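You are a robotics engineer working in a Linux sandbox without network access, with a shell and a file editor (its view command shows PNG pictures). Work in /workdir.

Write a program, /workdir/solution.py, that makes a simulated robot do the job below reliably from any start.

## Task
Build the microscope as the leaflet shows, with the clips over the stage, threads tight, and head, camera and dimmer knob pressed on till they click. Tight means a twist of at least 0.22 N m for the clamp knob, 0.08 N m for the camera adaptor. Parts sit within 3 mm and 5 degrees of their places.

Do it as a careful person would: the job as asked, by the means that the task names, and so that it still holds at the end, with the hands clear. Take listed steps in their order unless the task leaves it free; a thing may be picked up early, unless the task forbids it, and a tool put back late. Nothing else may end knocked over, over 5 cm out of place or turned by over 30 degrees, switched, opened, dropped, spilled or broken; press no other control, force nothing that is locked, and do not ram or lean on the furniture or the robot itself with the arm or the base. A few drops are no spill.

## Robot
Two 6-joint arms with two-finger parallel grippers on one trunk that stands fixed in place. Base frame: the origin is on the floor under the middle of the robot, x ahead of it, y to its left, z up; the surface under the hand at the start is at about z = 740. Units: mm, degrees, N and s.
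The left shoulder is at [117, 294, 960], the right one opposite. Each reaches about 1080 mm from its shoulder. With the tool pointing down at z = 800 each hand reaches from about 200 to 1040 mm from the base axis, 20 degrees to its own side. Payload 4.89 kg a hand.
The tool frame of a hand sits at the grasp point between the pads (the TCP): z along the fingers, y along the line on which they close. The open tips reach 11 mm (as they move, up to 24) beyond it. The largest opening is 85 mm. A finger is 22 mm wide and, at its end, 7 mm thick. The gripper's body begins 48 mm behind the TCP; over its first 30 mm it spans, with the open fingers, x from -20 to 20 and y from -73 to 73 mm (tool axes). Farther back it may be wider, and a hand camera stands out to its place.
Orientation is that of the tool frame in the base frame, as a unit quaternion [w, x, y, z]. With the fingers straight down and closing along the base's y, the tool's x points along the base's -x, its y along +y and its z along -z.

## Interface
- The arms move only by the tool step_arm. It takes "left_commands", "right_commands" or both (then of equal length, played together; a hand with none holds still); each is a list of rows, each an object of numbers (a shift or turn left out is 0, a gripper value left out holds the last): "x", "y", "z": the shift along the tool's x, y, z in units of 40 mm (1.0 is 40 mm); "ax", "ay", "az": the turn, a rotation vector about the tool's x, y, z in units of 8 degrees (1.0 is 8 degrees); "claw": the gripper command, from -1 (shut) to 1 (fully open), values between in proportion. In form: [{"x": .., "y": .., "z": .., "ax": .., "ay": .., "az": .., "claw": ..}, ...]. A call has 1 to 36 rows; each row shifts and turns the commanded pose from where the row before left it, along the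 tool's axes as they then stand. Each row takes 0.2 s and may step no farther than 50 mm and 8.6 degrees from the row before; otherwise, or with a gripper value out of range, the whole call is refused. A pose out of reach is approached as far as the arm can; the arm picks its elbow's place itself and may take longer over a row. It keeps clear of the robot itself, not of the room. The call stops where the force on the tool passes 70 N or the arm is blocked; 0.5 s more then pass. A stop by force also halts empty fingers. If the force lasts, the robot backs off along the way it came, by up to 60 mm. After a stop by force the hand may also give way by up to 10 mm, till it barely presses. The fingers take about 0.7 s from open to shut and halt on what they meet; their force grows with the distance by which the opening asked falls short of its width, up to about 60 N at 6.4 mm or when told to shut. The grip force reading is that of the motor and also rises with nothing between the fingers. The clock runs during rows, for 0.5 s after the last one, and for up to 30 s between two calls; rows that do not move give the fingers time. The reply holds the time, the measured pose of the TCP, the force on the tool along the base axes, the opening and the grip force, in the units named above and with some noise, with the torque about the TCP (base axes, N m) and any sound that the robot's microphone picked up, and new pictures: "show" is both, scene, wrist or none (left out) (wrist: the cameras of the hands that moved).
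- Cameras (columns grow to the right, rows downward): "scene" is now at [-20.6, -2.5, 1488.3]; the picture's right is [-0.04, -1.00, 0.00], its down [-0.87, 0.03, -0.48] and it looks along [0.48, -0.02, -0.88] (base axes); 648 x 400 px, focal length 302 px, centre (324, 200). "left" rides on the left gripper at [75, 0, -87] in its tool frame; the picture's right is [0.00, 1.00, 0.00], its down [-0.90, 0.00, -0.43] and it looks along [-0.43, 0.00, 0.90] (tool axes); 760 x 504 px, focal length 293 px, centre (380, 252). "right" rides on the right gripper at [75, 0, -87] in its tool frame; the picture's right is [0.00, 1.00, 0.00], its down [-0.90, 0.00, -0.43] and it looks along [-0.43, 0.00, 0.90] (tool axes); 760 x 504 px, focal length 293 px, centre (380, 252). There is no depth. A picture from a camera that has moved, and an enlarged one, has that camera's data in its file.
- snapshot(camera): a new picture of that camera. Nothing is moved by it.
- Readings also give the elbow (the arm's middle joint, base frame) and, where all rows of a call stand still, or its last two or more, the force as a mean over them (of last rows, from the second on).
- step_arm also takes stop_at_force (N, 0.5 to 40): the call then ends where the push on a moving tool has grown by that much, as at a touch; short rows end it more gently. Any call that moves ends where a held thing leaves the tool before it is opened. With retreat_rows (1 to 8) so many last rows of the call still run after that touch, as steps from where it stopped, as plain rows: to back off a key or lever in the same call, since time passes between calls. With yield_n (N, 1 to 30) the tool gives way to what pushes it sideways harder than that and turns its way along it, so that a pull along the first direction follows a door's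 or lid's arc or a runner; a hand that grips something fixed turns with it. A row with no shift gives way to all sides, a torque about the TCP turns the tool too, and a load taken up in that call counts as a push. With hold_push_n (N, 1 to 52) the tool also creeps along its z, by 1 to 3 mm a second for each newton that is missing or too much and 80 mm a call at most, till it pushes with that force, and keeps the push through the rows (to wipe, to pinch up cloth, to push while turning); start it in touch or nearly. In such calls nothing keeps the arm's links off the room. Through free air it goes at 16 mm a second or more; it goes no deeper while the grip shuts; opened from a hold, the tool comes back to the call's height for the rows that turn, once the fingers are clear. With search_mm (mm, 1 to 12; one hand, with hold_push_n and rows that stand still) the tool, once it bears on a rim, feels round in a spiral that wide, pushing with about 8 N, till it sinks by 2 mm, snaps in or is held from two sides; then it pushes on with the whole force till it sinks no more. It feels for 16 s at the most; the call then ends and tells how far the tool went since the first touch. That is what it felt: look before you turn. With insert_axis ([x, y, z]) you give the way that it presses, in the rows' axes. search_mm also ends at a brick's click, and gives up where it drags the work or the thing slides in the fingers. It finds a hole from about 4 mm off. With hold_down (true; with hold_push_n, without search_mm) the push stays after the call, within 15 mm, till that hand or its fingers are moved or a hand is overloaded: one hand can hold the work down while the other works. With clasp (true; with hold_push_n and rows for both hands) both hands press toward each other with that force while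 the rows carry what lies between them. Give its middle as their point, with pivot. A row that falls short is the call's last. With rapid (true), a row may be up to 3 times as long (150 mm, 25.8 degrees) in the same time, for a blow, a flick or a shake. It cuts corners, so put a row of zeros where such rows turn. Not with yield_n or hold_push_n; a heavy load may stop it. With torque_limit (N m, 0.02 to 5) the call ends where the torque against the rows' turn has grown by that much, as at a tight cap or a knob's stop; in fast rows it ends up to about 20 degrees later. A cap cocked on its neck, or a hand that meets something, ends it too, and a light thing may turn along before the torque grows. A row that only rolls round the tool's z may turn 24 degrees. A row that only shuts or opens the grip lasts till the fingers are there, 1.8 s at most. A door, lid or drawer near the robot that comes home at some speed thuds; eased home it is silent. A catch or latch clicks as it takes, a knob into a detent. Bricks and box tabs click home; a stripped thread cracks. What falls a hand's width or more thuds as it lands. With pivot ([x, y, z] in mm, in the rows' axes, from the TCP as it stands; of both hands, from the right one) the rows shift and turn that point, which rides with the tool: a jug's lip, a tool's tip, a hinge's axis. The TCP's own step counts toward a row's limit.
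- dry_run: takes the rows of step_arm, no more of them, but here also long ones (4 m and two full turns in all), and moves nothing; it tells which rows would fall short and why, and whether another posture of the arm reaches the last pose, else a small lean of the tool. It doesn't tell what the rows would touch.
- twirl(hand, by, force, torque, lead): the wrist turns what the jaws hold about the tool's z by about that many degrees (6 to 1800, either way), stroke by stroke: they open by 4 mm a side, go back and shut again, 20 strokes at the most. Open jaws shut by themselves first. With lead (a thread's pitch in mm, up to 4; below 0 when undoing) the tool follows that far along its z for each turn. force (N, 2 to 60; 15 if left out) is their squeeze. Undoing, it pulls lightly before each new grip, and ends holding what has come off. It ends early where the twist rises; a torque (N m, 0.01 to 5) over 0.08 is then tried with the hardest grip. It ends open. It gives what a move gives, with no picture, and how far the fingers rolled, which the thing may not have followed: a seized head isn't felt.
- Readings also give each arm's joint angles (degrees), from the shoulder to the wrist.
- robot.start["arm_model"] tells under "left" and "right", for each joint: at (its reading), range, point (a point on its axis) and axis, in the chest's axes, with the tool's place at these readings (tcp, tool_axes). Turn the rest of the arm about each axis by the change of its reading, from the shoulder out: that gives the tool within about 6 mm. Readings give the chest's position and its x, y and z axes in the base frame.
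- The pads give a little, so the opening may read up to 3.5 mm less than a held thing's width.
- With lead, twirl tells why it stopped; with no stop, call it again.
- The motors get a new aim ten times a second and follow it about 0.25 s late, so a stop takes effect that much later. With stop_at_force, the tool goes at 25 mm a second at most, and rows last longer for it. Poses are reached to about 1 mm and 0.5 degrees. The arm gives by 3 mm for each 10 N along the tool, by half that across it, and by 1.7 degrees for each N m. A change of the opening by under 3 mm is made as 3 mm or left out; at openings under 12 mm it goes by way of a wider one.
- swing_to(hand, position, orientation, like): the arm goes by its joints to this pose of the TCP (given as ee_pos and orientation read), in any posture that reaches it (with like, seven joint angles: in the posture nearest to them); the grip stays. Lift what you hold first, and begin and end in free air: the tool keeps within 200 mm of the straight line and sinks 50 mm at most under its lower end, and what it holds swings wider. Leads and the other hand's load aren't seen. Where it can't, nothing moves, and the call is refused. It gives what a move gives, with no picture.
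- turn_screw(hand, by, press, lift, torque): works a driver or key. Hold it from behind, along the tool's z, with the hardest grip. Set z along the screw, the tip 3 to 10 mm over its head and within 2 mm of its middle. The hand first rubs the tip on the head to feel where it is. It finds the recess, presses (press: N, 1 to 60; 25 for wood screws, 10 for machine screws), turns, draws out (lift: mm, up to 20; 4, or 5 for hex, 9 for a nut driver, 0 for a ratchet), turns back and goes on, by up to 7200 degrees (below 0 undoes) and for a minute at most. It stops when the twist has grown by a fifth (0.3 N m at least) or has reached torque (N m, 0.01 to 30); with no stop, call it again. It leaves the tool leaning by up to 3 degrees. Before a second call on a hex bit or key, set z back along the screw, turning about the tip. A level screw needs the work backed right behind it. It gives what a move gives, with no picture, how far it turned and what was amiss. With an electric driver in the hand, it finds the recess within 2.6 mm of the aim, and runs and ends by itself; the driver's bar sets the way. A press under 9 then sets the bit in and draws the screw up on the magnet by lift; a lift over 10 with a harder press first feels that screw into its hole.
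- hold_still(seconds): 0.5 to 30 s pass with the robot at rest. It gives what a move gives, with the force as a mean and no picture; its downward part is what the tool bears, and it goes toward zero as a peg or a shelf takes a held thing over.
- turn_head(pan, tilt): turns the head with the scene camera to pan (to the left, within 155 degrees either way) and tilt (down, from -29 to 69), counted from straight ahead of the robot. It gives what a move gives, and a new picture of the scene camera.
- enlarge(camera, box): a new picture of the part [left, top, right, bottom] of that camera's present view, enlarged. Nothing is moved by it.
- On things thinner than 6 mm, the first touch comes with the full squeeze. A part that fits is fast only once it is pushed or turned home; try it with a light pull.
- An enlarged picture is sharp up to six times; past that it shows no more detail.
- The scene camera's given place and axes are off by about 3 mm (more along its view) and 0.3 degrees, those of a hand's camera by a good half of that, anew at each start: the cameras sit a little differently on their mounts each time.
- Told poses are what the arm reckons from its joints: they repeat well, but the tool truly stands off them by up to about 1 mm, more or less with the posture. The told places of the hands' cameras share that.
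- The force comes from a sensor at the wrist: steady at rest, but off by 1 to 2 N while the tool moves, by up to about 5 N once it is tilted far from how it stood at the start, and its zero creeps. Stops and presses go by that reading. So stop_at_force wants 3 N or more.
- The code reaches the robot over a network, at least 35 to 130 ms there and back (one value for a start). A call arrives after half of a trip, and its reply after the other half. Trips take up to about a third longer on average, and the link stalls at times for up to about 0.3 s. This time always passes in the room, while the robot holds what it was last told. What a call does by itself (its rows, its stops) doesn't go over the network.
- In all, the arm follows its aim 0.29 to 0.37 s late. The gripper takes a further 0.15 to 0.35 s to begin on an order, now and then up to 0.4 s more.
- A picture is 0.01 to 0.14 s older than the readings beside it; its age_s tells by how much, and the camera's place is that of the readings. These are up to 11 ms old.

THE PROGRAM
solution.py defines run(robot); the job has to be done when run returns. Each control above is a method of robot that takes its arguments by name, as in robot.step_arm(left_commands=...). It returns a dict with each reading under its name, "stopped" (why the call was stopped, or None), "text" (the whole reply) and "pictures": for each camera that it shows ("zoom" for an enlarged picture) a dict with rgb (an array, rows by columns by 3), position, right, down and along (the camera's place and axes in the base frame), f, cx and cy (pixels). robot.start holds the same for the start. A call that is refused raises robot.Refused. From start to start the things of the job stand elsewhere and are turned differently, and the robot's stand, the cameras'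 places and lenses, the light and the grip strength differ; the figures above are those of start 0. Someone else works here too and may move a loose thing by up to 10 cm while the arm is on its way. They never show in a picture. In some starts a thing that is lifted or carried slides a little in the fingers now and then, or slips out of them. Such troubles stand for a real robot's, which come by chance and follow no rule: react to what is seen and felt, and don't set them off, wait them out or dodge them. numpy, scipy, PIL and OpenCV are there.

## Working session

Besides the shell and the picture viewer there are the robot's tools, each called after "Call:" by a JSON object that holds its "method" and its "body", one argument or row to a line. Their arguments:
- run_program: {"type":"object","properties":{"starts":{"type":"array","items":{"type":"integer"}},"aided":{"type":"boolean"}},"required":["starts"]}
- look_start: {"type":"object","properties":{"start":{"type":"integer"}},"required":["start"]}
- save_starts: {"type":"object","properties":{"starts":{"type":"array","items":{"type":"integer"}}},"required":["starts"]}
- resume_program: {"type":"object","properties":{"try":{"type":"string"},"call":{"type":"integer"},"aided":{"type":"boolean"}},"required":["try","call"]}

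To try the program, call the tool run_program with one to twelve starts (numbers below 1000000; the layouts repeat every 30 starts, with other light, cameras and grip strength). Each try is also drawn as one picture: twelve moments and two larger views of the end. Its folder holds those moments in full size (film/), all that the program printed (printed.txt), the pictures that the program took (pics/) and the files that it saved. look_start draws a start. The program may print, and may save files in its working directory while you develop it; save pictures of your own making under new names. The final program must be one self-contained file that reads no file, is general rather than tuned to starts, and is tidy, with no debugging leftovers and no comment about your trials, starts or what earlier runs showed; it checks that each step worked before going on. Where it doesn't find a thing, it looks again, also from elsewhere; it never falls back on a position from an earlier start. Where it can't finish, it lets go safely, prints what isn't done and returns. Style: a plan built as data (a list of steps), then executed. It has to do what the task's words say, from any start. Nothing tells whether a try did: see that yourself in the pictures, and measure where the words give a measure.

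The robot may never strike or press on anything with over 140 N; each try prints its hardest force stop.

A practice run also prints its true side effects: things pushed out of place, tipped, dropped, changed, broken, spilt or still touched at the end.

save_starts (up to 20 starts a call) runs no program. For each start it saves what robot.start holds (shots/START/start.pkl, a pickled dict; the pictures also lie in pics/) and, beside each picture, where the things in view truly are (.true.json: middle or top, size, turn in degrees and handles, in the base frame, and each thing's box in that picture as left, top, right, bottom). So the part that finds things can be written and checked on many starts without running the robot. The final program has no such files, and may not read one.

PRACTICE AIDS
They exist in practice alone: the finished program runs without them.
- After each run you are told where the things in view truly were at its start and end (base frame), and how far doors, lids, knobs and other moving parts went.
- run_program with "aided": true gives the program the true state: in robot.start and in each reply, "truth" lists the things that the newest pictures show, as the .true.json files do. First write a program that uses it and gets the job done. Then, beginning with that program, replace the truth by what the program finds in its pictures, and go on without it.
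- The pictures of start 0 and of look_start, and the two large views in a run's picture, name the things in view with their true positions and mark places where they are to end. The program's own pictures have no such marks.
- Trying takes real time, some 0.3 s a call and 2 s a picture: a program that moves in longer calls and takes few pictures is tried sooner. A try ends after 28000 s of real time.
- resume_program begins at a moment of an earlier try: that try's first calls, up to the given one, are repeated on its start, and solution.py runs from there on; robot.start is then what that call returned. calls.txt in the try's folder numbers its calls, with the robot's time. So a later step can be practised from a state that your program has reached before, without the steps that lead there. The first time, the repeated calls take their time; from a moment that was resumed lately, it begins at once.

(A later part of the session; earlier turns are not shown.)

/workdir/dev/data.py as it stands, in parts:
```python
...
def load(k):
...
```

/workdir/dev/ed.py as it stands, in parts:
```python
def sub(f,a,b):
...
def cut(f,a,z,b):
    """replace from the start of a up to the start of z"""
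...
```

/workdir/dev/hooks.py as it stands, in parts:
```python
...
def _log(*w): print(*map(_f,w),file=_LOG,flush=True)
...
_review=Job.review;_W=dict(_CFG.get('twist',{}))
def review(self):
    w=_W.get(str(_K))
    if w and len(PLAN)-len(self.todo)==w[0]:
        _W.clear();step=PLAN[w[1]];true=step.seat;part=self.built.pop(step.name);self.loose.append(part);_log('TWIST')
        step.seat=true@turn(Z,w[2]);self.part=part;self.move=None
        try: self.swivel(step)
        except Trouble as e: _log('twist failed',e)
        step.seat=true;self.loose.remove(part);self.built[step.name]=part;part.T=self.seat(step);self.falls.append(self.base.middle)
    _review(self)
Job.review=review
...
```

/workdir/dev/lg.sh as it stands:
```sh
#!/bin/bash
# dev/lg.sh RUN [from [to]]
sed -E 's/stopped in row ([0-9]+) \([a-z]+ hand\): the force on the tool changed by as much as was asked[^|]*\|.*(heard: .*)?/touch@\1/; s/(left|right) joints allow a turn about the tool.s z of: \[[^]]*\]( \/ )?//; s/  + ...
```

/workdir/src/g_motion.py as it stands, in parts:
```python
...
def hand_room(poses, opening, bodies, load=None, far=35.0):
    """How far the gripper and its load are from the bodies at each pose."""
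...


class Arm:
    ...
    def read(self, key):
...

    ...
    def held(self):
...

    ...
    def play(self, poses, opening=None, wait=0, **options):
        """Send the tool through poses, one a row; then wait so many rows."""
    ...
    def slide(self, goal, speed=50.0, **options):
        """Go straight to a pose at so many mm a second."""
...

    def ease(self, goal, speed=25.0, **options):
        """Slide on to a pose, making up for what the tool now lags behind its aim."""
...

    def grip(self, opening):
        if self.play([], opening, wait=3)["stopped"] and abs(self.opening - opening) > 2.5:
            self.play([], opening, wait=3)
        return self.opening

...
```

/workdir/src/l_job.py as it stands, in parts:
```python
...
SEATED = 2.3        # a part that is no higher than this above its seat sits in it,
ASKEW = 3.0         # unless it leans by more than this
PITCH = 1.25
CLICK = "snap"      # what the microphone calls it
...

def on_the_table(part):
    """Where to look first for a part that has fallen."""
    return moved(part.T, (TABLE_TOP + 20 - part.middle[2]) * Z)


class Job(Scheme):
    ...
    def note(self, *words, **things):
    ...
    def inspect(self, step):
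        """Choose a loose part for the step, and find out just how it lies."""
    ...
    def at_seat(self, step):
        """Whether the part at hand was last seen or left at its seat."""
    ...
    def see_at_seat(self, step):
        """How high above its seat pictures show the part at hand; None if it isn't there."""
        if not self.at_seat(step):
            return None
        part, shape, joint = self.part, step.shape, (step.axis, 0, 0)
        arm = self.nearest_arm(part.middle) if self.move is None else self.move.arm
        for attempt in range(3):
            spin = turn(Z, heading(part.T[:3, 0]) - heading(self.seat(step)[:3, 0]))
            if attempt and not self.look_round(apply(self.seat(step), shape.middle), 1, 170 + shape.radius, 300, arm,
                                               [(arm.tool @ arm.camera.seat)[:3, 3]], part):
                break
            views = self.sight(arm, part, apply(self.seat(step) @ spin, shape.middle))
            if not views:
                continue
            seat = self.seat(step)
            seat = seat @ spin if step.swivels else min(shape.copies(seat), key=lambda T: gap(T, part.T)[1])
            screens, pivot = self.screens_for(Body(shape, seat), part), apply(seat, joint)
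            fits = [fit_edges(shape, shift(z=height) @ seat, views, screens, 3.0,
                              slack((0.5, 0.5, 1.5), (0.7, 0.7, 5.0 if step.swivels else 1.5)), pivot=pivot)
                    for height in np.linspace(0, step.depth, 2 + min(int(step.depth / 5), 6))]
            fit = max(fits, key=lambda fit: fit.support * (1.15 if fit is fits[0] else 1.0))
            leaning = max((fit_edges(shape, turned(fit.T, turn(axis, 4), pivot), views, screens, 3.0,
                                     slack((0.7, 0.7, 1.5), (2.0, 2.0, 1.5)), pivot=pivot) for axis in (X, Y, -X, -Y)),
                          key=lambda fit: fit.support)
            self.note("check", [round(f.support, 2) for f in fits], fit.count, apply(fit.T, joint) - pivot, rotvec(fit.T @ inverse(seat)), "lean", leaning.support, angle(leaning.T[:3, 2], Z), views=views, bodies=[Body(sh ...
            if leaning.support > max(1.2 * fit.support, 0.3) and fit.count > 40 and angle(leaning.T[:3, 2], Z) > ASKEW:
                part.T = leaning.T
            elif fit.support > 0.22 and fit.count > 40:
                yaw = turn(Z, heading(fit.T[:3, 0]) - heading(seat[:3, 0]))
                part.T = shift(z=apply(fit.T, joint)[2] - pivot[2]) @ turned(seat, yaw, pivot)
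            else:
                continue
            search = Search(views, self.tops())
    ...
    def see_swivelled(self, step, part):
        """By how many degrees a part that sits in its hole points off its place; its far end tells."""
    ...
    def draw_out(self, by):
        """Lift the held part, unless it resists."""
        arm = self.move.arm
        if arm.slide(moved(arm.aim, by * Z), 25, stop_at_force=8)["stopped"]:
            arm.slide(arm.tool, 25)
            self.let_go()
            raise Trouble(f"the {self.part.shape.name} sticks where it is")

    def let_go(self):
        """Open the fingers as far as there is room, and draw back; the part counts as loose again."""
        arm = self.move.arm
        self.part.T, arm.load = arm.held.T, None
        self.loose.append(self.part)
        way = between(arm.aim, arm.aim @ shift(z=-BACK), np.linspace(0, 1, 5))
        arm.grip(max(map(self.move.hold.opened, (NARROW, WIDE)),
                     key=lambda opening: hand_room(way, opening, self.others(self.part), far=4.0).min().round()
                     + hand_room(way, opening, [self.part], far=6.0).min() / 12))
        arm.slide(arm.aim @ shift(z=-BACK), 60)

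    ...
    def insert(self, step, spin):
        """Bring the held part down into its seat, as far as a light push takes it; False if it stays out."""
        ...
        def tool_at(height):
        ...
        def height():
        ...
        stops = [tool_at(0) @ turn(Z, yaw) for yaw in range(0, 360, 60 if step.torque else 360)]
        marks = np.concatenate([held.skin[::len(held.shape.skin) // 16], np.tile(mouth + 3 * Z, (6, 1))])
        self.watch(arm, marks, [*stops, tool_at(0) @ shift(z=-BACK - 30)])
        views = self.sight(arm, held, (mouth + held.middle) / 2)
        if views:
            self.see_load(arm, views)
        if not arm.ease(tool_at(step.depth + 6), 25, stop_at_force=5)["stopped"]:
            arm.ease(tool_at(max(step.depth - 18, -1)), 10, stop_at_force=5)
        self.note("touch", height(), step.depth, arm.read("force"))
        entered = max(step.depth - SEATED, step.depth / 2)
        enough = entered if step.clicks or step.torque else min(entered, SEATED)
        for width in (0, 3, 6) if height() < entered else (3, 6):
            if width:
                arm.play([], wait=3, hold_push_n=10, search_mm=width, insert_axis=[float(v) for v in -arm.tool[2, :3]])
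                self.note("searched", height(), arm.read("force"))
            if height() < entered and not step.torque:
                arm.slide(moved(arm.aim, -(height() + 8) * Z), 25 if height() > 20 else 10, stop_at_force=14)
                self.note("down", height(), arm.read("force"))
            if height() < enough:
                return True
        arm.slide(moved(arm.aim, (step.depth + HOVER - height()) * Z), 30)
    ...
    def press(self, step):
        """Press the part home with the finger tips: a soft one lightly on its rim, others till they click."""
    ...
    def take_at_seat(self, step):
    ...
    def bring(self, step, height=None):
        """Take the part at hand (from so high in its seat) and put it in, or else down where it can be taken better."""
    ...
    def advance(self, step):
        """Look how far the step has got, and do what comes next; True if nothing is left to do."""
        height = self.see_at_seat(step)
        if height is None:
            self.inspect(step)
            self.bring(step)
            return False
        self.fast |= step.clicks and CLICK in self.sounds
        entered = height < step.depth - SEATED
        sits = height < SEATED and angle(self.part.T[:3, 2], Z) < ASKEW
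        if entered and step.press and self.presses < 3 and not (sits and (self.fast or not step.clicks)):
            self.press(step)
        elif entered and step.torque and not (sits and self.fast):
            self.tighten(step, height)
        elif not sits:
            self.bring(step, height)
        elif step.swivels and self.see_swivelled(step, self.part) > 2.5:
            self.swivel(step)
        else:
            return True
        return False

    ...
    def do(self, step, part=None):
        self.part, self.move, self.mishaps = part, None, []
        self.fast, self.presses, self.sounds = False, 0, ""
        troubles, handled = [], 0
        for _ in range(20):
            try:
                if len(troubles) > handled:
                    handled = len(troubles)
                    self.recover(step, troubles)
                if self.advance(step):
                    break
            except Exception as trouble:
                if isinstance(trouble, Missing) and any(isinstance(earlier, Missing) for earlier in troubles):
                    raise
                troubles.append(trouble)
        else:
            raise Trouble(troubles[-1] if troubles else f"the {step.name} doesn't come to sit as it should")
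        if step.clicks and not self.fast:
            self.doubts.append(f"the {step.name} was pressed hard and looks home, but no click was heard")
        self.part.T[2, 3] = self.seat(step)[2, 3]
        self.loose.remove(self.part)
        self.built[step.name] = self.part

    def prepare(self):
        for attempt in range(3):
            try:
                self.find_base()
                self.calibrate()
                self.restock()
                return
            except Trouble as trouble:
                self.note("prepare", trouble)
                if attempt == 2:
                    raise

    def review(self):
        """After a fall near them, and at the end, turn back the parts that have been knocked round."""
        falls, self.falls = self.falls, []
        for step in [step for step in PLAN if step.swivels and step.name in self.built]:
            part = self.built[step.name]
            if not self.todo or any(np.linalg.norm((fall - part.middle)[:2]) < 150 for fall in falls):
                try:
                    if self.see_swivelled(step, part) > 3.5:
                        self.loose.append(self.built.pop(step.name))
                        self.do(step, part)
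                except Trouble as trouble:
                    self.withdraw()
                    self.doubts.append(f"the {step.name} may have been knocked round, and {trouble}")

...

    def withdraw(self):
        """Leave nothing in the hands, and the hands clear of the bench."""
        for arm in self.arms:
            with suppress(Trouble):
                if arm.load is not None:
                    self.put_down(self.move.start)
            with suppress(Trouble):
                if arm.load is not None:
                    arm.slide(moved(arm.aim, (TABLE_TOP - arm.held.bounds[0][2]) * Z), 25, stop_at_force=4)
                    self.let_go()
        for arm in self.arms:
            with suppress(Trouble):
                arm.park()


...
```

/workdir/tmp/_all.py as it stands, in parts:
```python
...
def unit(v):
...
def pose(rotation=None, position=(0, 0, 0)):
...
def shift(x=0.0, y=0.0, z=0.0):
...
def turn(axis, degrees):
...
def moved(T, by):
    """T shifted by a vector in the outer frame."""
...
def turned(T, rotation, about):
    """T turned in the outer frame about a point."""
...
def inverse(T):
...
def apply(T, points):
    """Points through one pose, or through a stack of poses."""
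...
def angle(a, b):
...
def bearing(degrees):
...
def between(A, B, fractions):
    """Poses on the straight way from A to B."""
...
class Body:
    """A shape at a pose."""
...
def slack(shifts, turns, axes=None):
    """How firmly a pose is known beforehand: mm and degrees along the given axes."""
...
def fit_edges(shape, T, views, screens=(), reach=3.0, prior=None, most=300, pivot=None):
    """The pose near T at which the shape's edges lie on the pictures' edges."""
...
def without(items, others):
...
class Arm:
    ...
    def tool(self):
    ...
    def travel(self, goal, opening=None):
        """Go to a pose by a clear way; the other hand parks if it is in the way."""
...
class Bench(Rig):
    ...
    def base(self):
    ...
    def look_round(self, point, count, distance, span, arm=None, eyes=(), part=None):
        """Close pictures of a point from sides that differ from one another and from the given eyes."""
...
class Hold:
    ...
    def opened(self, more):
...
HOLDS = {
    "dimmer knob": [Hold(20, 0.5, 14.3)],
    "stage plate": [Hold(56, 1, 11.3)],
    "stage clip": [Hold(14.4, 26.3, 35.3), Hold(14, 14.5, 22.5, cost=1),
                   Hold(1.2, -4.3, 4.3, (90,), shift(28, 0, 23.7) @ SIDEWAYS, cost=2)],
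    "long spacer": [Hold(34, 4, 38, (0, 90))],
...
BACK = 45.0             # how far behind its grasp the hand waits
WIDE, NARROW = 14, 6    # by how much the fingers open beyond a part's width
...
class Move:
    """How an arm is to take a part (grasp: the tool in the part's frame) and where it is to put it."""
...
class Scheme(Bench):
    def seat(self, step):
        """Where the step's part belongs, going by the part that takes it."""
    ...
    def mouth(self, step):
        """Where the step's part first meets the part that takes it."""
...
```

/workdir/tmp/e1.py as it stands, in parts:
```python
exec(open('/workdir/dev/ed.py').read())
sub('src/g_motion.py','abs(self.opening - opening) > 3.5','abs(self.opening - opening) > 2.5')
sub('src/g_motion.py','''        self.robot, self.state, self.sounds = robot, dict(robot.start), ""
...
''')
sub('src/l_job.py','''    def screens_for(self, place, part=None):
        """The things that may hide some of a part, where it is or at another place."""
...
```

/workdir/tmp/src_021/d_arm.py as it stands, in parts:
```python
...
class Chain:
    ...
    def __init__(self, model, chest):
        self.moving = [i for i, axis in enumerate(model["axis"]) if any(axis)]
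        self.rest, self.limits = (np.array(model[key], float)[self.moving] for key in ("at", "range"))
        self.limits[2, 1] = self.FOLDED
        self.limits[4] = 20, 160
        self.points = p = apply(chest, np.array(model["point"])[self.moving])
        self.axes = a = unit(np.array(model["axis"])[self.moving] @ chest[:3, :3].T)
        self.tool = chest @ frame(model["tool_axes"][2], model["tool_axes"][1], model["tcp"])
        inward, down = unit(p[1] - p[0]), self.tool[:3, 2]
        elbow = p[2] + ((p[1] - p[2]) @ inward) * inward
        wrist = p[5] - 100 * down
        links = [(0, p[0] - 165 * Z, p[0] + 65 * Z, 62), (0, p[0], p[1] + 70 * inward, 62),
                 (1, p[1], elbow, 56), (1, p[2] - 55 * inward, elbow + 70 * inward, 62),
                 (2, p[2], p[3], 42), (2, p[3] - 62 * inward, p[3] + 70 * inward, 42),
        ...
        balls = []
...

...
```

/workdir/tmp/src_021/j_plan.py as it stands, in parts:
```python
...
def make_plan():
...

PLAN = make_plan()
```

View /workdir/tmp/a.png

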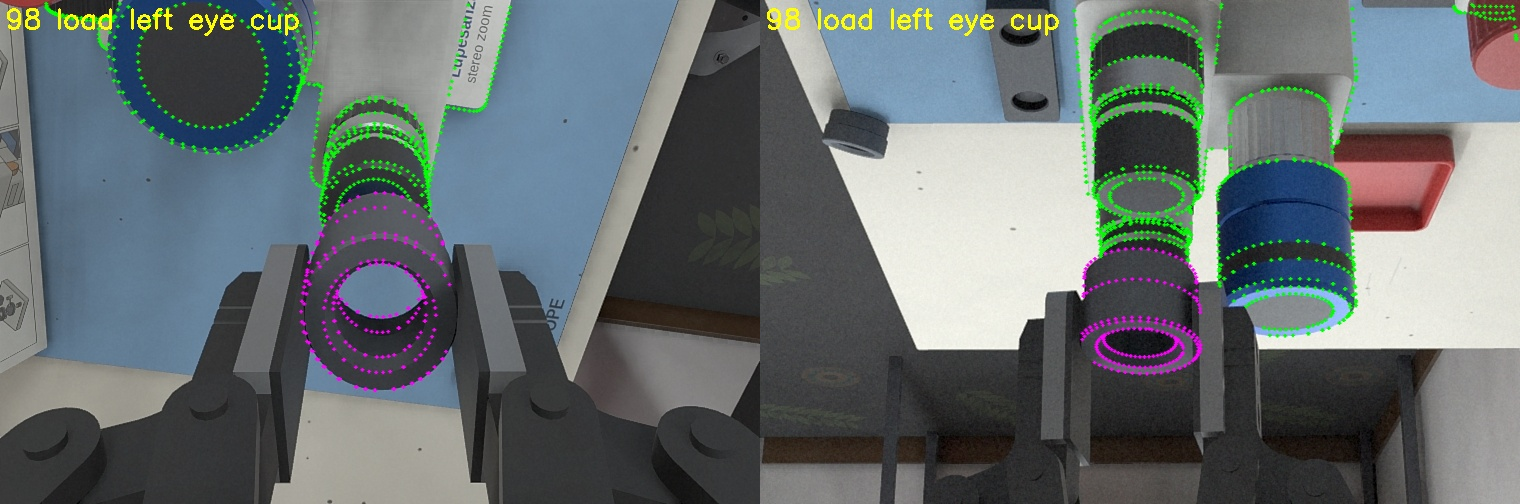

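```bash
cd /workdir; cat > tmp/e2.py <<'E'
exec(open('/workdir/dev/ed.py').read())
sub('src/g_motion.py','''        if self.play([], opening, wait=3)["stopped"] and abs(self.opening - opening) > 2.5:
''','''        halted = self.play([], opening, wait=3)["stopped"]
        if halted and abs(self.opening - opening) > (3.5 if self.read("gripper_force") > 1 else 1.5):
''')
cut('src/l_job.py','''        way = between(arm.aim, arm.aim @ shift(z=-BACK), np.linspace(0, 1, 5))''','''        arm.slide(arm.aim @ shift(z=-BACK), 60)''','''        way = between(arm.aim, arm.aim @ shift(z=-BACK), np.linspace(0, 1, 5))
        narrow, wide = (hand_room(way, hold.opened(more), self.bodies, far=3.0).min() for more in (NARROW, WIDE))
        arm.grip(hold.opened(WIDE if wide > narrow - 0.2 else NARROW))
''')
sub('src/l_job.py','''        arm = self.move.arm
        self.part.T, arm.load = arm.held.T, None''','''        arm, hold = self.move.arm, self.move.hold
        self.part.T, arm.load = arm.held.T, None''')
sub('src/l_job.py','''        self.note("touch", height(), step.depth, arm.read("force"))
''','''        self.note("touch", height(), step.depth, arm.read("force"))
        if self.move.hold.soft and height() < step.depth:       # it springs round as it starts on, which is felt too
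            arm.ease(tool_at(-1), 10, stop_at_force=5)
            self.note("on", height(), arm.read("force"), arm.opening)
''')
# leaning
cut('src/l_job.py','''            leaning = max((fit_edges(shape, turned(fit.T, turn(axis, 4), pivot)''','''            self.note("check"''','''            leaning = leaning_fit(shape, fit.T, shift(z=min(step.depth / 2, 4)) @ seat, views, screens, pivot)
''')
sub('src/l_job.py','''def on_the_table(part):''','''def leaning_fit(shape, level_pose, caught_pose, views, screens, pivot):
    """The best fit of a part that leans a little, or much because one side has caught; leaning counts against it."""
    fits = [fit_edges(shape, turned(T, turn(bearing(side), tilt), pivot), views, screens, reach, prior, pivot=pivot)
            for T, tilt, sides, reach, prior in ((level_pose, 4, 4, 3.0, slack((0.7, 0.7, 1.5), (2.0, 2.0, 1.5))),
                                                 (caught_pose, 16, 6, 4.0, slack((1.5, 1.5, 2.0), (6.0, 6.0, 1.5))))
            for side in range(0, 360, 360 // sides)]
    for fit in fits:
        fit.support -= 0.005 * max(angle(fit.T[:3, 2], Z) - 4, 0)
    return max(fits, key=lambda fit: fit.support)


def on_the_table(part):''')
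sub('src/l_job.py','''            if attempt and not self.look_round(apply(self.seat(step), shape.middle), 1, 170 + shape.radius, 300, arm,
                                               [(arm.tool @ arm.camera.seat)[:3, 3]], part):
                break
''','''            if (attempt or self.move is None) and not self.look_round(
                    apply(self.seat(step), shape.middle), 1, 170 + shape.radius, 300, arm,
                    [(arm.tool @ arm.camera.seat)[:3, 3]], part):
                break
''')
cut('src/l_job.py','''        height = self.see_at_seat(step)
        if height is None:''','''        elif entered and step.torque''','''        left_there, height = self.at_seat(step), self.see_at_seat(step)
        if height is None:
            self.inspect(step)
            if left_there and not self.at_seat(step) and step.onto in LOOSE_FITS:
                self.redo(LOOSE_FITS[step.onto])        # it may have come off as well
            else:
                self.bring(step)
            return False
        self.fast |= step.clicks and CLICK in self.sounds
        lean = angle(self.part.T[:3, 2], Z)
        entered, sits = height < step.depth - SEATED and lean < CAUGHT, height < SEATED and lean < ASKEW
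        if entered and step.press and self.presses < 3 and not (sits and (self.fast or not step.clicks)):
            self.press(step)
''')
sub('src/l_job.py','''ASKEW = 3.0         # unless it leans by more than this
''','''ASKEW = 3.0         # unless it leans by more than this;
CAUGHT = 10.0       # one that leans by more than this has to come out again
''')
sub('src/l_job.py','''        self.built[step.name] = self.part

''','''        self.built[step.name] = self.part
        self.todo.remove(step)

    def redo(self, step):
        """Go over a finished step again; True if its part had to be moved."""
        self.loose.append(self.built.pop(step.name))
        self.todo.insert(0, step)
        self.do(step, self.loose[-1])
        mended, self.part, self.move = self.move is not None, None, None
        return mended

''')
cut('src/l_job.py','''    def review(self):''','''    def withdraw''','''    def turn_back(self, step):
        """Turn a part back if it has been knocked round; True if it was."""
        part = self.built[step.name]
        try:
            return self.see_swivelled(step, part) > 3.5 and self.redo(step)
        except Trouble as trouble:
            self.withdraw()
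            self.doubts.append(f"the {step.name} may have been knocked round, and {trouble}")
            self.built[step.name], self.loose, self.todo = part, without(self.loose, [part]), without(self.todo, [step])
            return False

    def review(self):
        """Mend the loose fits that a fall may have upset, and at the end all of them; True if any needed it."""
        falls, anywhere = self.falls, self.thuds > len(self.falls) or not self.todo
        self.falls, self.thuds = [], 0
        done = [step for step in PLAN if step.name in self.built]
        exposed = [step for step in done if not any(later.onto == step.name for later in done) and (
            anywhere or any(np.linalg.norm((fall - self.mouth(step))[:2]) < 150 for fall in falls))]
        return any([self.turn_back(step) if step.swivels else step.name in LOOSE_FITS and self.redo(step)
                    for step in exposed])

    def work(self):
        while self.todo:
            self.do(self.todo[0])
            for _ in range(3):
                if not self.review():
                    break

''')
sub('src/j_plan.py','''PLAN = make_plan()
''','''PLAN = make_plan()
LOOSE_FITS = {step.name: step for step in PLAN if step.onto != "base" and not (step.clicks or step.torque)}
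''')
sub('dev/hooks.py','''self.falls.append(self.base.middle)
    _review(self)''','''self.falls.append(self.base.middle)
    return _review(self)''')
E
python tmp/e2.py; grep -n "def without" -A8 src/*.py; python dev/build.py; python dev/lint.py
```

```text
src/f_find.py:255:def without(items, others):
src/f_find.py-256-    items = list(items)
src/f_find.py-257-    for other in others:
src/f_find.py-258-        items.remove(other)
src/f_find.py-259-    return items
src/f_find.py-260-
src/f_find.py-261-
src/f_find.py-262-def righted(body):
src/f_find.py-263-    """A part that is the same upside down is taken to be the right way up."""
2943 lines
unused var __init__ a
```

```bash
cd /workdir; cat > tmp/e3.py <<'E'
exec(open('/workdir/dev/ed.py').read())
sub('src/f_find.py','''    for other in others:
        items.remove(other)
''','''    for other in others:
        if other in items:
            items.remove(other)
''')
sub('src/d_arm.py','self.axes = a = unit(','self.axes = unit(')
sub('src/l_job.py','''        if entered and step.press and self.presses < 3 and not (sits and (self.fast or not step.clicks)):
''','''        home = sits and (self.fast or not (step.clicks or step.torque))
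        if entered and not home and step.press and self.presses < 3 and self.move is not None:
''')
sub('src/l_job.py','''        elif entered and step.torque and not (sits and self.fast):
''','''        elif entered and not home and step.torque:
''')
E
python tmp/e3.py; python dev/build.py; python dev/lint.py; grep -n "without(" src/*.py | cut -c1-150; cat > dev/exp_cup.py <<'E'
def _truth(job,tag):
    T=job.state.get('truth') or []
    _log('T',tag,[(t['name'],t['centre'],t.get('tilt')) for t in T if t['name'] in('eye cup','eyepiece') and 'centre' in t])
def _mend(self):
    for _ in range(3):
        if not self.review(): break
    _truth(self,'mended')
def _sabotage(self,name,how,u=None):
    step=LOOSE_FITS[name];part=self.built.pop(name);T=part.T.copy();self.loose.append(part);self.part=part;self.mishaps=[];self.todo.insert(0,step)
    _log('SABOTAGE',name,how,u)
    try:
        self.take_at_seat(step);arm=self.move.arm;start=arm.aim
        if how=='drop':
            arm.slide(moved(arm.aim,45*Z),25);arm.travel(moved(arm.aim,(u[0],u[1],-120)));arm.load=None;self.loose.append(part);arm.grip(50);arm.play([],wait=3)
        else:
            arm.slide(moved(start,11*Z),15);_log('lifted',arm.opening);arm.slide(moved(start,(u[0],u[1],11)),15);arm.slide(moved(start,(u[0],u[1],1)),10);self.let_go()
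    except Trouble as e:
        _log('sabotage trouble',e)
        if self.move.arm.load is not None: self.let_go()
    self.loose=without(self.loose,[part]);part.T=T;self.built[name]=part;self.todo.remove(step);self.move=self.part=None
def work(self):
    step=self.todo[0];P=pickle.load(open(_CFG['resume'],'rb'));arm=self.arms[1]
    arm.aim=pose(arm.aim[:3,:3],arm.tool[:3,3])
    arm.load=Body(step.shape,P['job']['loads'][1][1]);self.part=Body(step.shape,arm.held.T)
    self.move=Move(arm,HOLDS['eye cup'][0],inverse(arm.load.T),49,arm.held.T,self.seat(step),0)
    height=lambda:float(arm.held.T[2,3]-self.seat(step)[2,3])
    arm.ease(moved(arm.tool,-(height()+1)*Z),10,stop_at_force=5);_log('on',height(),arm.read('force'))
    arm.slide(moved(arm.aim, -(height() + 8) * Z), 10, stop_at_force=14);_log('down',height(),arm.read('force'))
    self.let_go();_log('opening',arm.opening);self.do(step,self.part);self.do(self.todo[0]);_mend(self)
    for a in _CFG['sabotage']:
        _sabotage(self,*a);_mend(self)
Job.work=work
E
echo '{"bail":96000,"troubles":26,"resume":"/workdir/runs/021_start71/n120.pkl","sabotage":[["left eye cup","perch",[3,0]],["right eye cup","perch",[-1,-2.8]],["left eye cup","drop",[-20,170]],["right eye cup","perch",[-3,1]]]}' > tmp/cfg.json; python dev/build.py dev/hooks.py dev/exp_cup.py
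```

```text
2945 lines
src/f_find.py:255:def without(items, others):
src/f_find.py:493:            wanted = without(shapes, [guess.body.shape for guess in sure])
src/f_find.py:501:            missing = without(wanted, [guess.body.shape for guess in taken if guess.merit > self.SURE])
src/f_find.py:505:            sure, doubtful = sure + firm, without(taken, firm)
src/h_bench.py:205:            missing = without([KIT[name] for name in names], [body.shape for body in sure])
src/h_bench.py:279:        self.loose = [*without(self.loose, [part]), Body(KIT["unseen parts"], self.furniture[1].T)]
src/i_grasp.py:113:        self.things = [*without(others, self.floor), *bench.stand]
src/l_job.py:374:        gaps = {other: other.distance(self.part.skin).min() for other in without(self.loose, [self.part])}
src/l_job.py:488:            self.built[step.name], self.loose, self.todo = part, without(self.loose, [part]), without(self.todo, [step])
3136 lines
```

Call:
{"method": "resume_program", "body": {
  "try": "021_start71",
  "call": 881,
  "aided": true
}}

```text
start 71: the program ran to its end; ended at 2879 s after 456 calls; force stops 0; side effects: none; picture: runs/023_start71/film.png
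truly, at the start (base frame, mm): stage plate middle [361.0, 110.0, 756.0], turned -136.0 degrees; stage clip middle [475.0, 303.0, 756.0], turned 114.0 degrees; stage clip middle [470.0, 167.0, 756.0], turned 128.0 degrees; long spacer middle [507.0, -121.0, 770.0], turned -166.0 degrees; short spacer middle [535.0, 150.0, 758.0], turned -90.0 degrees; ring light middle [566.0, 230.0, 764.0], turned -90.0 degrees; focus arm middle [567.0, 303.0, 768.0], turned -90.0 degrees; column washer middle [622.0, 142.0, 754.0], turned -95.0 degrees; zoom body middle [434.0, -106.0, 787.0], turned -66.0 degrees; eye tube middle [455.0, -337.0, 754.0], turned -4.0 degrees; eyepiece middle [385.0, -262.0, 768.0], turned 171.0 degrees; eye cup middle [326.0, -161.0, 759.0], turned 81.0 degrees; eye tube middle [576.0, -182.0, 769.0], turned 165.0 degrees; eyepiece middle [586.0, -232.0, 768.0], turned 130.0 degrees; eye cup middle [323.0, -265.0, 759.0], turned -77.0 degrees; dimmer knob middle [434.0, 141.0, 757.0], turned 158.0 degrees
truly, at the end (base frame, mm): stage plate middle [503.0, 33.0, 774.0], turned -136.0 degrees; stage clip middle [516.0, -5.0, 776.0], turned 23.0 degrees; stage clip middle [524.0, 66.0, 776.0], turned 146.0 degrees; long spacer middle [597.0, 22.0, 792.0], turned -96.0 degrees; short spacer middle [597.0, 23.0, 848.0], turned -96.0 degrees; ring light middle [544.0, 28.0, 826.0], turned -96.0 degrees; focus arm middle [545.0, 28.0, 874.0], turned -96.0 degrees; column washer middle [598.0, 22.0, 896.0], turned -91.0 degrees; zoom body middle [502.0, 27.0, 871.0], turned -96.0 degrees; eye tube middle [484.0, 0.0, 941.0], turned 2.0 degrees; eyepiece middle [484.0, -1.0, 963.0], turned 175.0 degrees; eye cup middle [490.0, 68.0, 982.0], turned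 79.0 degrees; eye tube middle [490.0, 68.0, 941.0], turned 171.0 degrees; eyepiece middle [490.0, 68.0, 963.0], turned 128.0 degrees; eye cup middle [484.0, -1.0, 982.0], turned -77.0 degrees; dimmer knob middle [443.0, -12.0, 780.0], turned 148.0 degrees
The microscope is built.
```

```bash
cd /workdir; bash dev/lg.sh 023_start71 | grep -v "track\|line up" | cut -c1-190
```

```text
on -0.16 [-0.4 -1.2 2.6]
down -0.05 [ 0. -1.2 1.8]
opening 49.20
== redo left eye cup
 2019s check [0.64, 0.64, 0.12] 274 [-0.16 0.43 0.34] [-0.91 -0.21 -0.05] lean 0.67 2.06 ERR [ 0.2 -0.1 0.2] tilt 1 2 [1]
 2019s colours 0.11 0.34
== 19 right eye cup call 889 t 2019 real 32
 2039s recognised 0.58 0.70 3.00 819
 2039s inspect True [ 323.5 -266.5 758.8] 0.70 ERR [ 0.5 -1.5 -0.2] tilt 1 0 [2]
 2039s move left w 35 open 49.00 cost 5.90 slants [1. 0.] tip [0. 0. 6.1] cam 3 to [482. 1. 973.] 0
 2058s hover 0.63 [-0.11 1.8 0.06] 0.08 ERR [ 0.4 0.3 -0.1] tilt 1 0 [3]
 2064s grip 30.00 35 4.9 [ 0.5 0.2 -0.2]
 2078s load [0.55, 0.55, 0.26, 0.26, 0.26, 0.55, 0.55, 0.55, 0.11, 0.11, 0.13, 0.11] 473 [-0.12 0.23 -0.18] [-0.03 0.07 -0.06] ERR [-0.1 0.7 -0. ] tilt 0 1 PRIOR [-0. 0.5 0.2] [4]
 2084s touch 7.64 8.70 [-0.2 0.6 0.2]
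 2086s on -0.36 [ 0.3 0.1 -0.2] 34.80
 2087s down -0.66 [0.2 0.4 0.8]
 2090s check [0.61, 0.61, 0.15] 515 [-0.09 -0.1 0.01] [ 0.08 0.21 -0.06] lean 0.61 0.18 ERR [ 0.6 0.1 -0.2] tilt 0 0 [5]
 2090s colours 0.51 0.01
 2111s review [0.43 0.43 0.05 0.07] -1.99 [6]
 2129s review [0.46 0.46 0.01 0.01] 1.90 [7]
== redo left eye cup
 2139s check [0.66, 0.6, 0.45] 245 [-0.07 0.69 0.98] [-0.43 -0.01 0. ] lean 0.67 1.95 ERR [0.6 0.7 0.8] tilt 0 2 [8]
 2139s colours 0.30 0.98
== redo right eye cup
 2144s check [0.63, 0.64, 0.14] 273 [-0.03 -0.14 0.28] [ 0.12 -0.1 -0.03] lean 0.63 0.22 ERR [1.1 0. 0.1] tilt 0 0 [9]
 2144s colours 0.09 0.28
T mended [('eyepiece', [483.0, 0.0, 963.0], 0), ('eye cup', [490.0, 68.0, 982.0], 2), ('eyepiece', [490.0, 68.0, 963.0], 0), ('eye cup', [483.0, 0.0, 982.0], 0)]
SABOTAGE left eye cup perch [3, 0]
 2144s move left w 35 open 49.00 cost 4.76 slants [0. 0.] tip [ 0. 0. -2.9] cam 159 to [491. 68. 973.] 0
 2148s hover 0.61 [-0.17 0.56 0.28] 0.70 ERR [0.6 0.5 0.1] tilt 1 2 [10]
 2153s grip 34.80 35 31.1 [0.3 0.1 0.3]
lifted 34.80
 2172s review [0.4 0.4 0.13 0.1 ] -2.09 [11]
 2190s review [0.43 0.43 0.01 0.01] 2.12 [12]
== redo left eye cup
 2200s check [0.11, 0.11, 0.1] 246 [-0.13 0.34 0.47] [-0.17 -0.14 -0. ] lean 0.57 20.76 ERR [-4. -0.9 -3.7] tilt 0 21 [13]
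 2200s colours 0.53 5.07
 2200s move left w 35 open 49.00 cost 5.56 slants [21. 0.] tip [0. 0. 5.1] cam 110 to [490. 68. 973.] 0
 2205s hover 0.64 [-0.1 -0.17 0.18] 0.30 ERR [1. 0.8 0.6] tilt 21 21 [14]
 2211s grip 34.80 35 28.4 [ 0.2 -0.8 0.5]
 2221s load [0.52, 0.51, 0.52, 0.44, 0.52, 0.51, 0.51, 0.52, 0.13, 0.13, 0.11, 0.11] 480 [ 0.6 -0.39 0.06] [ 0.41 -0.52 0. ] ERR [0.4 0. 0. ] tilt 1 1 PRIOR [-0.2 0.4 -0. ] [15]
 2227s touch 0.15 8.70 [0.6 0.2 2.3]
 2228s on 0.05 [-0.1 0.3 5.1] 34.80
 2230s down 0.05 [0.6 0. 1.5]
 2233s check [0.59, 0.33, 0.14] 492 [ 0.21 0.07 -0.14] [-0.1 0.1 0.01] lean 0.60 0.44 ERR [ 0.7 -0. -0.3] tilt 0 0 [16]
 2233s colours 0.53 -0.14
== redo right eye cup
 2243s check [0.72, 0.69, 0.52] 244 [ 0.02 -0.1 0.68] [ 0.26 -0.12 0. ] lean 0.71 0.67 ERR [ 0.7 -0.1 0.5] tilt 0 0 [17]
 2243s colours 0.29 0.68
 2256s review [0.42 0.42 0.05 0.07] -1.85 [18]
 2274s review [0.44 0.44 0.01 0.01] 1.96 [19]
== redo left eye cup
 2284s check [0.7, 0.66, 0.5] 246 [0.11 0.09 0.65] [ 0.12 0.14 -0. ] lean 0.69 1.03 ERR [1. 0.3 0.5] tilt 0 0 [20]
 2284s colours 0.47 0.65
== redo right eye cup
 2288s check [0.62, 0.62, 0.16] 274 [ 0.06 -0.09 0.13] [ 0.1 -0.04 -0.05] lean 0.62 0.40 ERR [ 1.2 0.1 -0. ] tilt 0 0 [21]
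 2288s colours 0.08 0.13
T mended [('eyepiece', [483.0, 0.0, 963.0], 0), ('eye cup', [490.0, 68.0, 982.0], 0), ('eyepiece', [490.0, 68.0, 963.0], 0), ('eye cup', [483.0, 0.0, 982.0], 0)]
SABOTAGE right eye cup perch [-1, -2.8]
 2288s move left w 35 open 49.00 cost 5.03 slants [0. 0.] tip [ 0. 0. -2.9] cam -171 to [484. 0. 973.] 0
 2292s hover 0.65 [ 0.23 -0.44 0.32] 0.08 ERR [ 1.4 -0.2 0.2] tilt 0 0 [22]
 2297s grip 34.40 35 27.6 [ 0.2 0.3 -0.4]
lifted 34.40
 2316s review [0.42 0.4 0.1 0.11] -2.28 [23]
 2334s review [0.43 0.43 0.01 0.01] 2.04 [24]
== redo left eye cup
 2344s check [0.68, 0.62, 0.47] 245 [0.57 0.57 0.62] [-0.09 0.36 0. ] lean 0.67 2.06 ERR [1.1 0.5 0.5] tilt 0 0 [25]
 2344s colours 0.23 0.62
== redo right eye cup
 2349s check [0.07, 0.06, 0.07] 273 [-0.05 0.3 -0.06] [-0.12 -0.04 -0.02] lean 0.15 13.54 ERR [ 3.1 6.3 -3.2] tilt 0 32 [26]
 2354s check [0.15, 0.14, 0.16] 246 [-0.08 -0.2 0.52] [ 0.04 -0.02 -0. ] lean 0.23 11.26 ERR [ 2.7 6.2 -2.6] tilt 0 32 [27]
 2358s check [0.07, 0.06, 0.05] 273 [-0.05 0.28 0.06] [-0.12 -0.03 -0.02] lean 0.10 13.29 ERR [ 2.9 6.2 -3.1] tilt 0 32 [28]
 2358s inspect False [483.5 0.2 760. ] 0.00 ERR [ 2.5 6.2 -225. ] tilt 0 32
 2358s inspect False [483.5 0.2 760. ] 0.00 ERR [ 2.5 6.2 -225. ] tilt 0 32
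 2396s aloft [(array([481., -6., 985.]), 0.62)] [29]
 2416s recognised 0.55 0.30 2.97 795
 2416s inspect True [481.1 -7.3 985.5] 32.20 ERR [-0.3 -1.7 0.6] tilt 32 32 [30]
 2416s move right w 35 open 49.00 cost 6.47 slants [17. 15.] tip [ 0.8 -1.3 6.6] cam 56 to [484. -0. 973.] 0
 2427s hover 0.58 [-0.24 -0.17 -0.36] 0.45 ERR [-0.6 -1.9 0.2] tilt 33 32 [31]
 2433s grip 34.00 35 28.5 [ 0.1 -1.3 0.1]
 2445s load [0.52, 0.3, 0.54, 0.54, 0.37, 0.13, 0.54, 0.55, 0.13, 0.09, 0.1, 0.11] 396 [ 0.64 -0.64 -1.06] [ 0.37 0.01 -0.2 ] ERR [ 0.2 -1.3 -0. ] tilt 0 1 PRIOR [-0.4 -0.6 1. ] [32]
 2451s touch 0.44 8.70 [ 1. -1.5 0.5]
 2452s on 0.34 [ 0.7 -2. 2.7] 34.00
 2454s down 0.34 [ 0.9 -2. 1.8]
 2457s check [0.63, 0.63, 0.11] 501 [ 0.64 -0.27 -0.24] [ 0.02 0.2 -0. ] lean 0.63 0.23 ERR [-0.2 -2.5 -0.4] tilt 0 0 [33]
 2457s colours 0.12 -0.24
 2477s review [0.37 0.37 0.12 0.11] -2.27 [34]
 2495s review [0.47 0.47 0.01 0.01] 1.74 [35]
== redo left eye cup
 2504s check [0.69, 0.66, 0.52] 245 [0.63 0.57 0.94] [-0.01 0.27 -0. ] lean 0.69 1.63 ERR [0.9 0.3 0.9] tilt 0 0 [36]
 2504s colours 0.24 0.94
== redo right eye cup
 2510s check [0.64, 0.61, 0.17] 272 [ 0.18 -0.07 0.33] [ 0.08 0.08 -0.01] lean 0.63 0.28 ERR [ 0.5 -0.1 0.2] tilt 0 0 [37]
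 2510s colours 0.14 0.33
T mended [('eyepiece', [484.0, -1.0, 963.0], 0), ('eye cup', [490.0, 68.0, 982.0], 0), ('eyepiece', [490.0, 68.0, 963.0], 0), ('eye cup', [484.0, 0.0, 982.0], 0)]
SABOTAGE left eye cup drop [-20, 170]
 2510s move left w 35 open 49.00 cost 4.76 slants [0. 0.] tip [ 0. 0. -2.9] cam 160 to [491. 68. 973.] 0
 2514s hover 0.65 [0.64 0.52 0.38] 0.12 ERR [1.2 0.2 0.3] tilt 0 0 [38]
 2520s grip 34.00 35 25.8 [ 0.6 0.4 -0.1]
 # 1143 step_arm | heard: thud
 2538s review [0.38 0.38 0.1 0.1 ] -2.53 [39]
 2556s review [0.44 0.45 0.01 0.02] 1.79 [40]
== redo left eye cup
 2567s check [0.17, 0.16, 0.17] 244 [0.08 0.69 0.79] [-0.41 0.01 -0. ] lean 0.22 2.36 ERR [ 6.7 68.9 0.7] tilt 0 0 [41]
 2571s check [0.07, 0.09, 0.14] 290 [-0.21 -0.27 11.35] [ 0.13 -0.21 0. ] lean 0.14 5.03 ERR [ 6.7 67.9 11.3] tilt 0 0 [42]
 2575s check [0.15, 0.15, 0.15] 245 [-0.34 0.69 0.49] [-0.42 -0.21 -0. ] lean 0.19 3.18 ERR [ 6.5 68.8 0.4] tilt 0 0 [43]
 2575s inspect False [490.6 67.7 760. ] 0.00 ERR [ 19.6 -170.3 1. ] tilt 0 0
 2575s inspect False [490.6 67.7 760. ] 0.00 ERR [ 19.6 -170.3 1. ] tilt 0 0
 2609s recognised 0.55 0.85 3.00 819
 2609s inspect True [471.9 238.7 759. ] 0.50 ERR [0.9 0.6 0. ] tilt 0 0 [44]
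== redo left eyepiece
 2615s check [0.6, 0.59, 0.47, 0.23, 0.21] 234 [0.52 0.09 0.27] [-0. 0.11 -0.01] lean 0.62 0.74 ERR [0.9 0.4 0.4] tilt 0 0 [45]
 2615s colours 0.29 0.27
 2628s recognised 0.54 0.88 3.00 822
 2628s inspect True [471.9 238.7 759.2] 0.30 ERR [0.9 0.7 0.2] tilt 0 0 [46]
 2628s move left w 35 open 49.00 cost 4.66 slants [0. 0.] tip [0. 0. 6.1] cam 98 to [490. 68. 973.] 0
 2633s hover 0.57 [-0.16 -0.24 -0.1 ] 0.26 ERR [0.7 0.5 0.1] tilt 0 0 [47]
 2638s grip 30.00 35 4.0 [0.3 0.2 0.6]
 2651s load [0.44, 0.45, 0.46, 0.45, 0.37, 0.23, 0.46, 0.45, 0.18, 0.15, 0.13, 0.15] 453 [ 0.52 -0.23 -0.38] [-0.08 -0.15 -0.14] ERR [ 0.2 -0.6 0.3] tilt 0 0 PRIOR [-0.3 -0.4 0.6] [48]
 2657s touch 7.60 8.70 [ 0.6 0.5 -0.1]
 2659s on -0.20 [0.6 0.2 0.7] 33.60
 2661s down -0.40 [0.6 0.2 1.5]
 2664s check [0.6, 0.59, 0.17] 504 [ 0.23 0.04 -0.23] [-0.17 0.19 0.06] lean 0.60 0.50 ERR [ 0.8 0. -0.3] tilt 0 0 [49]
 2664s colours 0.56 -0.23
== redo right eye cup
 2673s check [0.72, 0.69, 0.52] 244 [ 0.31 -0. 0.74] [0.22 0.01 0.01] lean 0.70 1.86 ERR [0.3 0.7 0.6] tilt 0 0 [50]
 2673s colours 0.30 0.74
 2685s review [0.37 0.37 0.07 0.05] -2.52 [51]
 2703s review [0.47 0.47 0.06 0.01] 1.48 [52]
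== redo left eye cup
 2713s check [0.68, 0.64, 0.48] 244 [0.14 0.12 0.63] [0.1 0.19 0. ] lean 0.67 1.89 ERR [0.7 0.6 0.6] tilt 0 0 [53]
 2713s colours 0.45 0.63
== redo right eye cup
 2718s check [0.64, 0.63, 0.19] 274 [ 0.19 -0.09 0.28] [ 0.09 0.07 -0.02] lean 0.64 0.31 ERR [0.5 0.5 0.2] tilt 0 0 [54]
 2718s colours 0.12 0.28
T mended [('eyepiece', [484.0, -1.0, 963.0], 0), ('eye cup', [490.0, 68.0, 982.0], 0), ('eyepiece', [490.0, 68.0, 963.0], 0), ('eye cup', [484.0, -1.0, 982.0], 0)]
SABOTAGE right eye cup perch [-3, 1]
 2718s move left w 35 open 49.00 cost 5.03 slants [0. 0.] tip [ 0. 0. -2.9] cam -170 to [484. -0. 973.] 0
 2722s hover 0.65 [0.56 0.18 0.37] 0.02 ERR [0.8 0.8 0.3] tilt 0 0 [55]
 2728s grip 34.80 35 28.9 [ 0.3 0.4 -0.2]
lifted 34.80
 2746s review [0.39 0.39 0.12 0.1 ] -2.62 [56]
 2764s review [0.47 0.47 0.01 0.02] 1.72 [57]
== redo left eye cup
 2775s check [0.68, 0.63, 0.42] 244 [0.69 0.64 0.78] [-0.04 0.3 -0.01] lean 0.68 1.77 ERR [0.7 0.3 0.8] tilt 0 0 [58]
 2775s colours 0.22 0.78
== redo right eye cup
 2786s check [0.22, 0.18, 0.17] 212 [-0.76 0.16 -0.72] [-0.11 -0.4 0. ] lean 0.55 16.14 ERR [ 1.3 -1.2 -4.8] tilt 0 17 [59]
 2786s colours 0.43 3.96
 2786s move right w 35 open 49.00 cost 5.58 slants [16. 0.] tip [0. 0. 5.1] cam -107 to [483. -1. 973.] 0
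 2790s hover 0.59 [0.35 0.23 0.18] 0.14 ERR [ 0.2 -0.7 -0.3] tilt 16 17 [60]
 2795s grip 34.80 35 29.5 [ 0.6 -0.7 0.3]
 2804s load [0.56, 0.56, 0.57, 0.56, 0.53, 0.22, 0.56, 0.32, 0.12, 0.1, 0.11, 0.1] 475 [ 0.89 -0.21 -0.04] [-0.31 -0.53 -0. ] ERR [ 0.7 -0.6 -0.2] tilt 0 1 PRIOR [-0.2 -0.4 -0.1] [61]
 2810s touch 0.32 8.70 [ 0.1 -1.6 2.3]
 2811s on 0.32 [-0.5 -1.8 4.6] 34.80
 2813s down 0.02 [ 0.6 -1.3 0.5]
 2816s check [0.65, 0.34, 0.14] 489 [ 0.76 0.06 -0.36] [ 0.16 0.1 -0.05] lean 0.65 0.34 ERR [ 0.5 -0.3 -0.4] tilt 0 0 [62]
 2816s colours 0.23 -0.36
 2833s review [0.45 0.45 0.08 0.07] -2.35 [63]
 2851s review [0.5 0.5 0.01 0.01] 1.31 [64]
== redo left eye cup
 2862s check [0.69, 0.65, 0.47] 244 [0.69 0.59 0.94] [-0.02 0.3 -0. ] lean 0.68 1.79 ERR [0.8 0.2 0.9] tilt 0 0 [65]
 2862s colours 0.22 0.94
== redo right eye cup
 2872s check [0.62, 0.56, 0.29] 244 [ 1.01 -0.42 0.3 ] [-0.01 0.49 -0. ] lean 0.62 2.11 ERR [ 0.8 -0.6 0.2] tilt 0 0 [66]
 2872s colours 0.16 0.30
T mended [('eyepiece', [484.0, -1.0, 963.0], 0), ('eye cup', [490.0, 68.0, 982.0], 0), ('eyepiece', [490.0, 68.0, 963.0], 0), ('eye cup', [484.0, -1.0, 982.0], 0)]
end real 1162 cpu 110 295 MB
```

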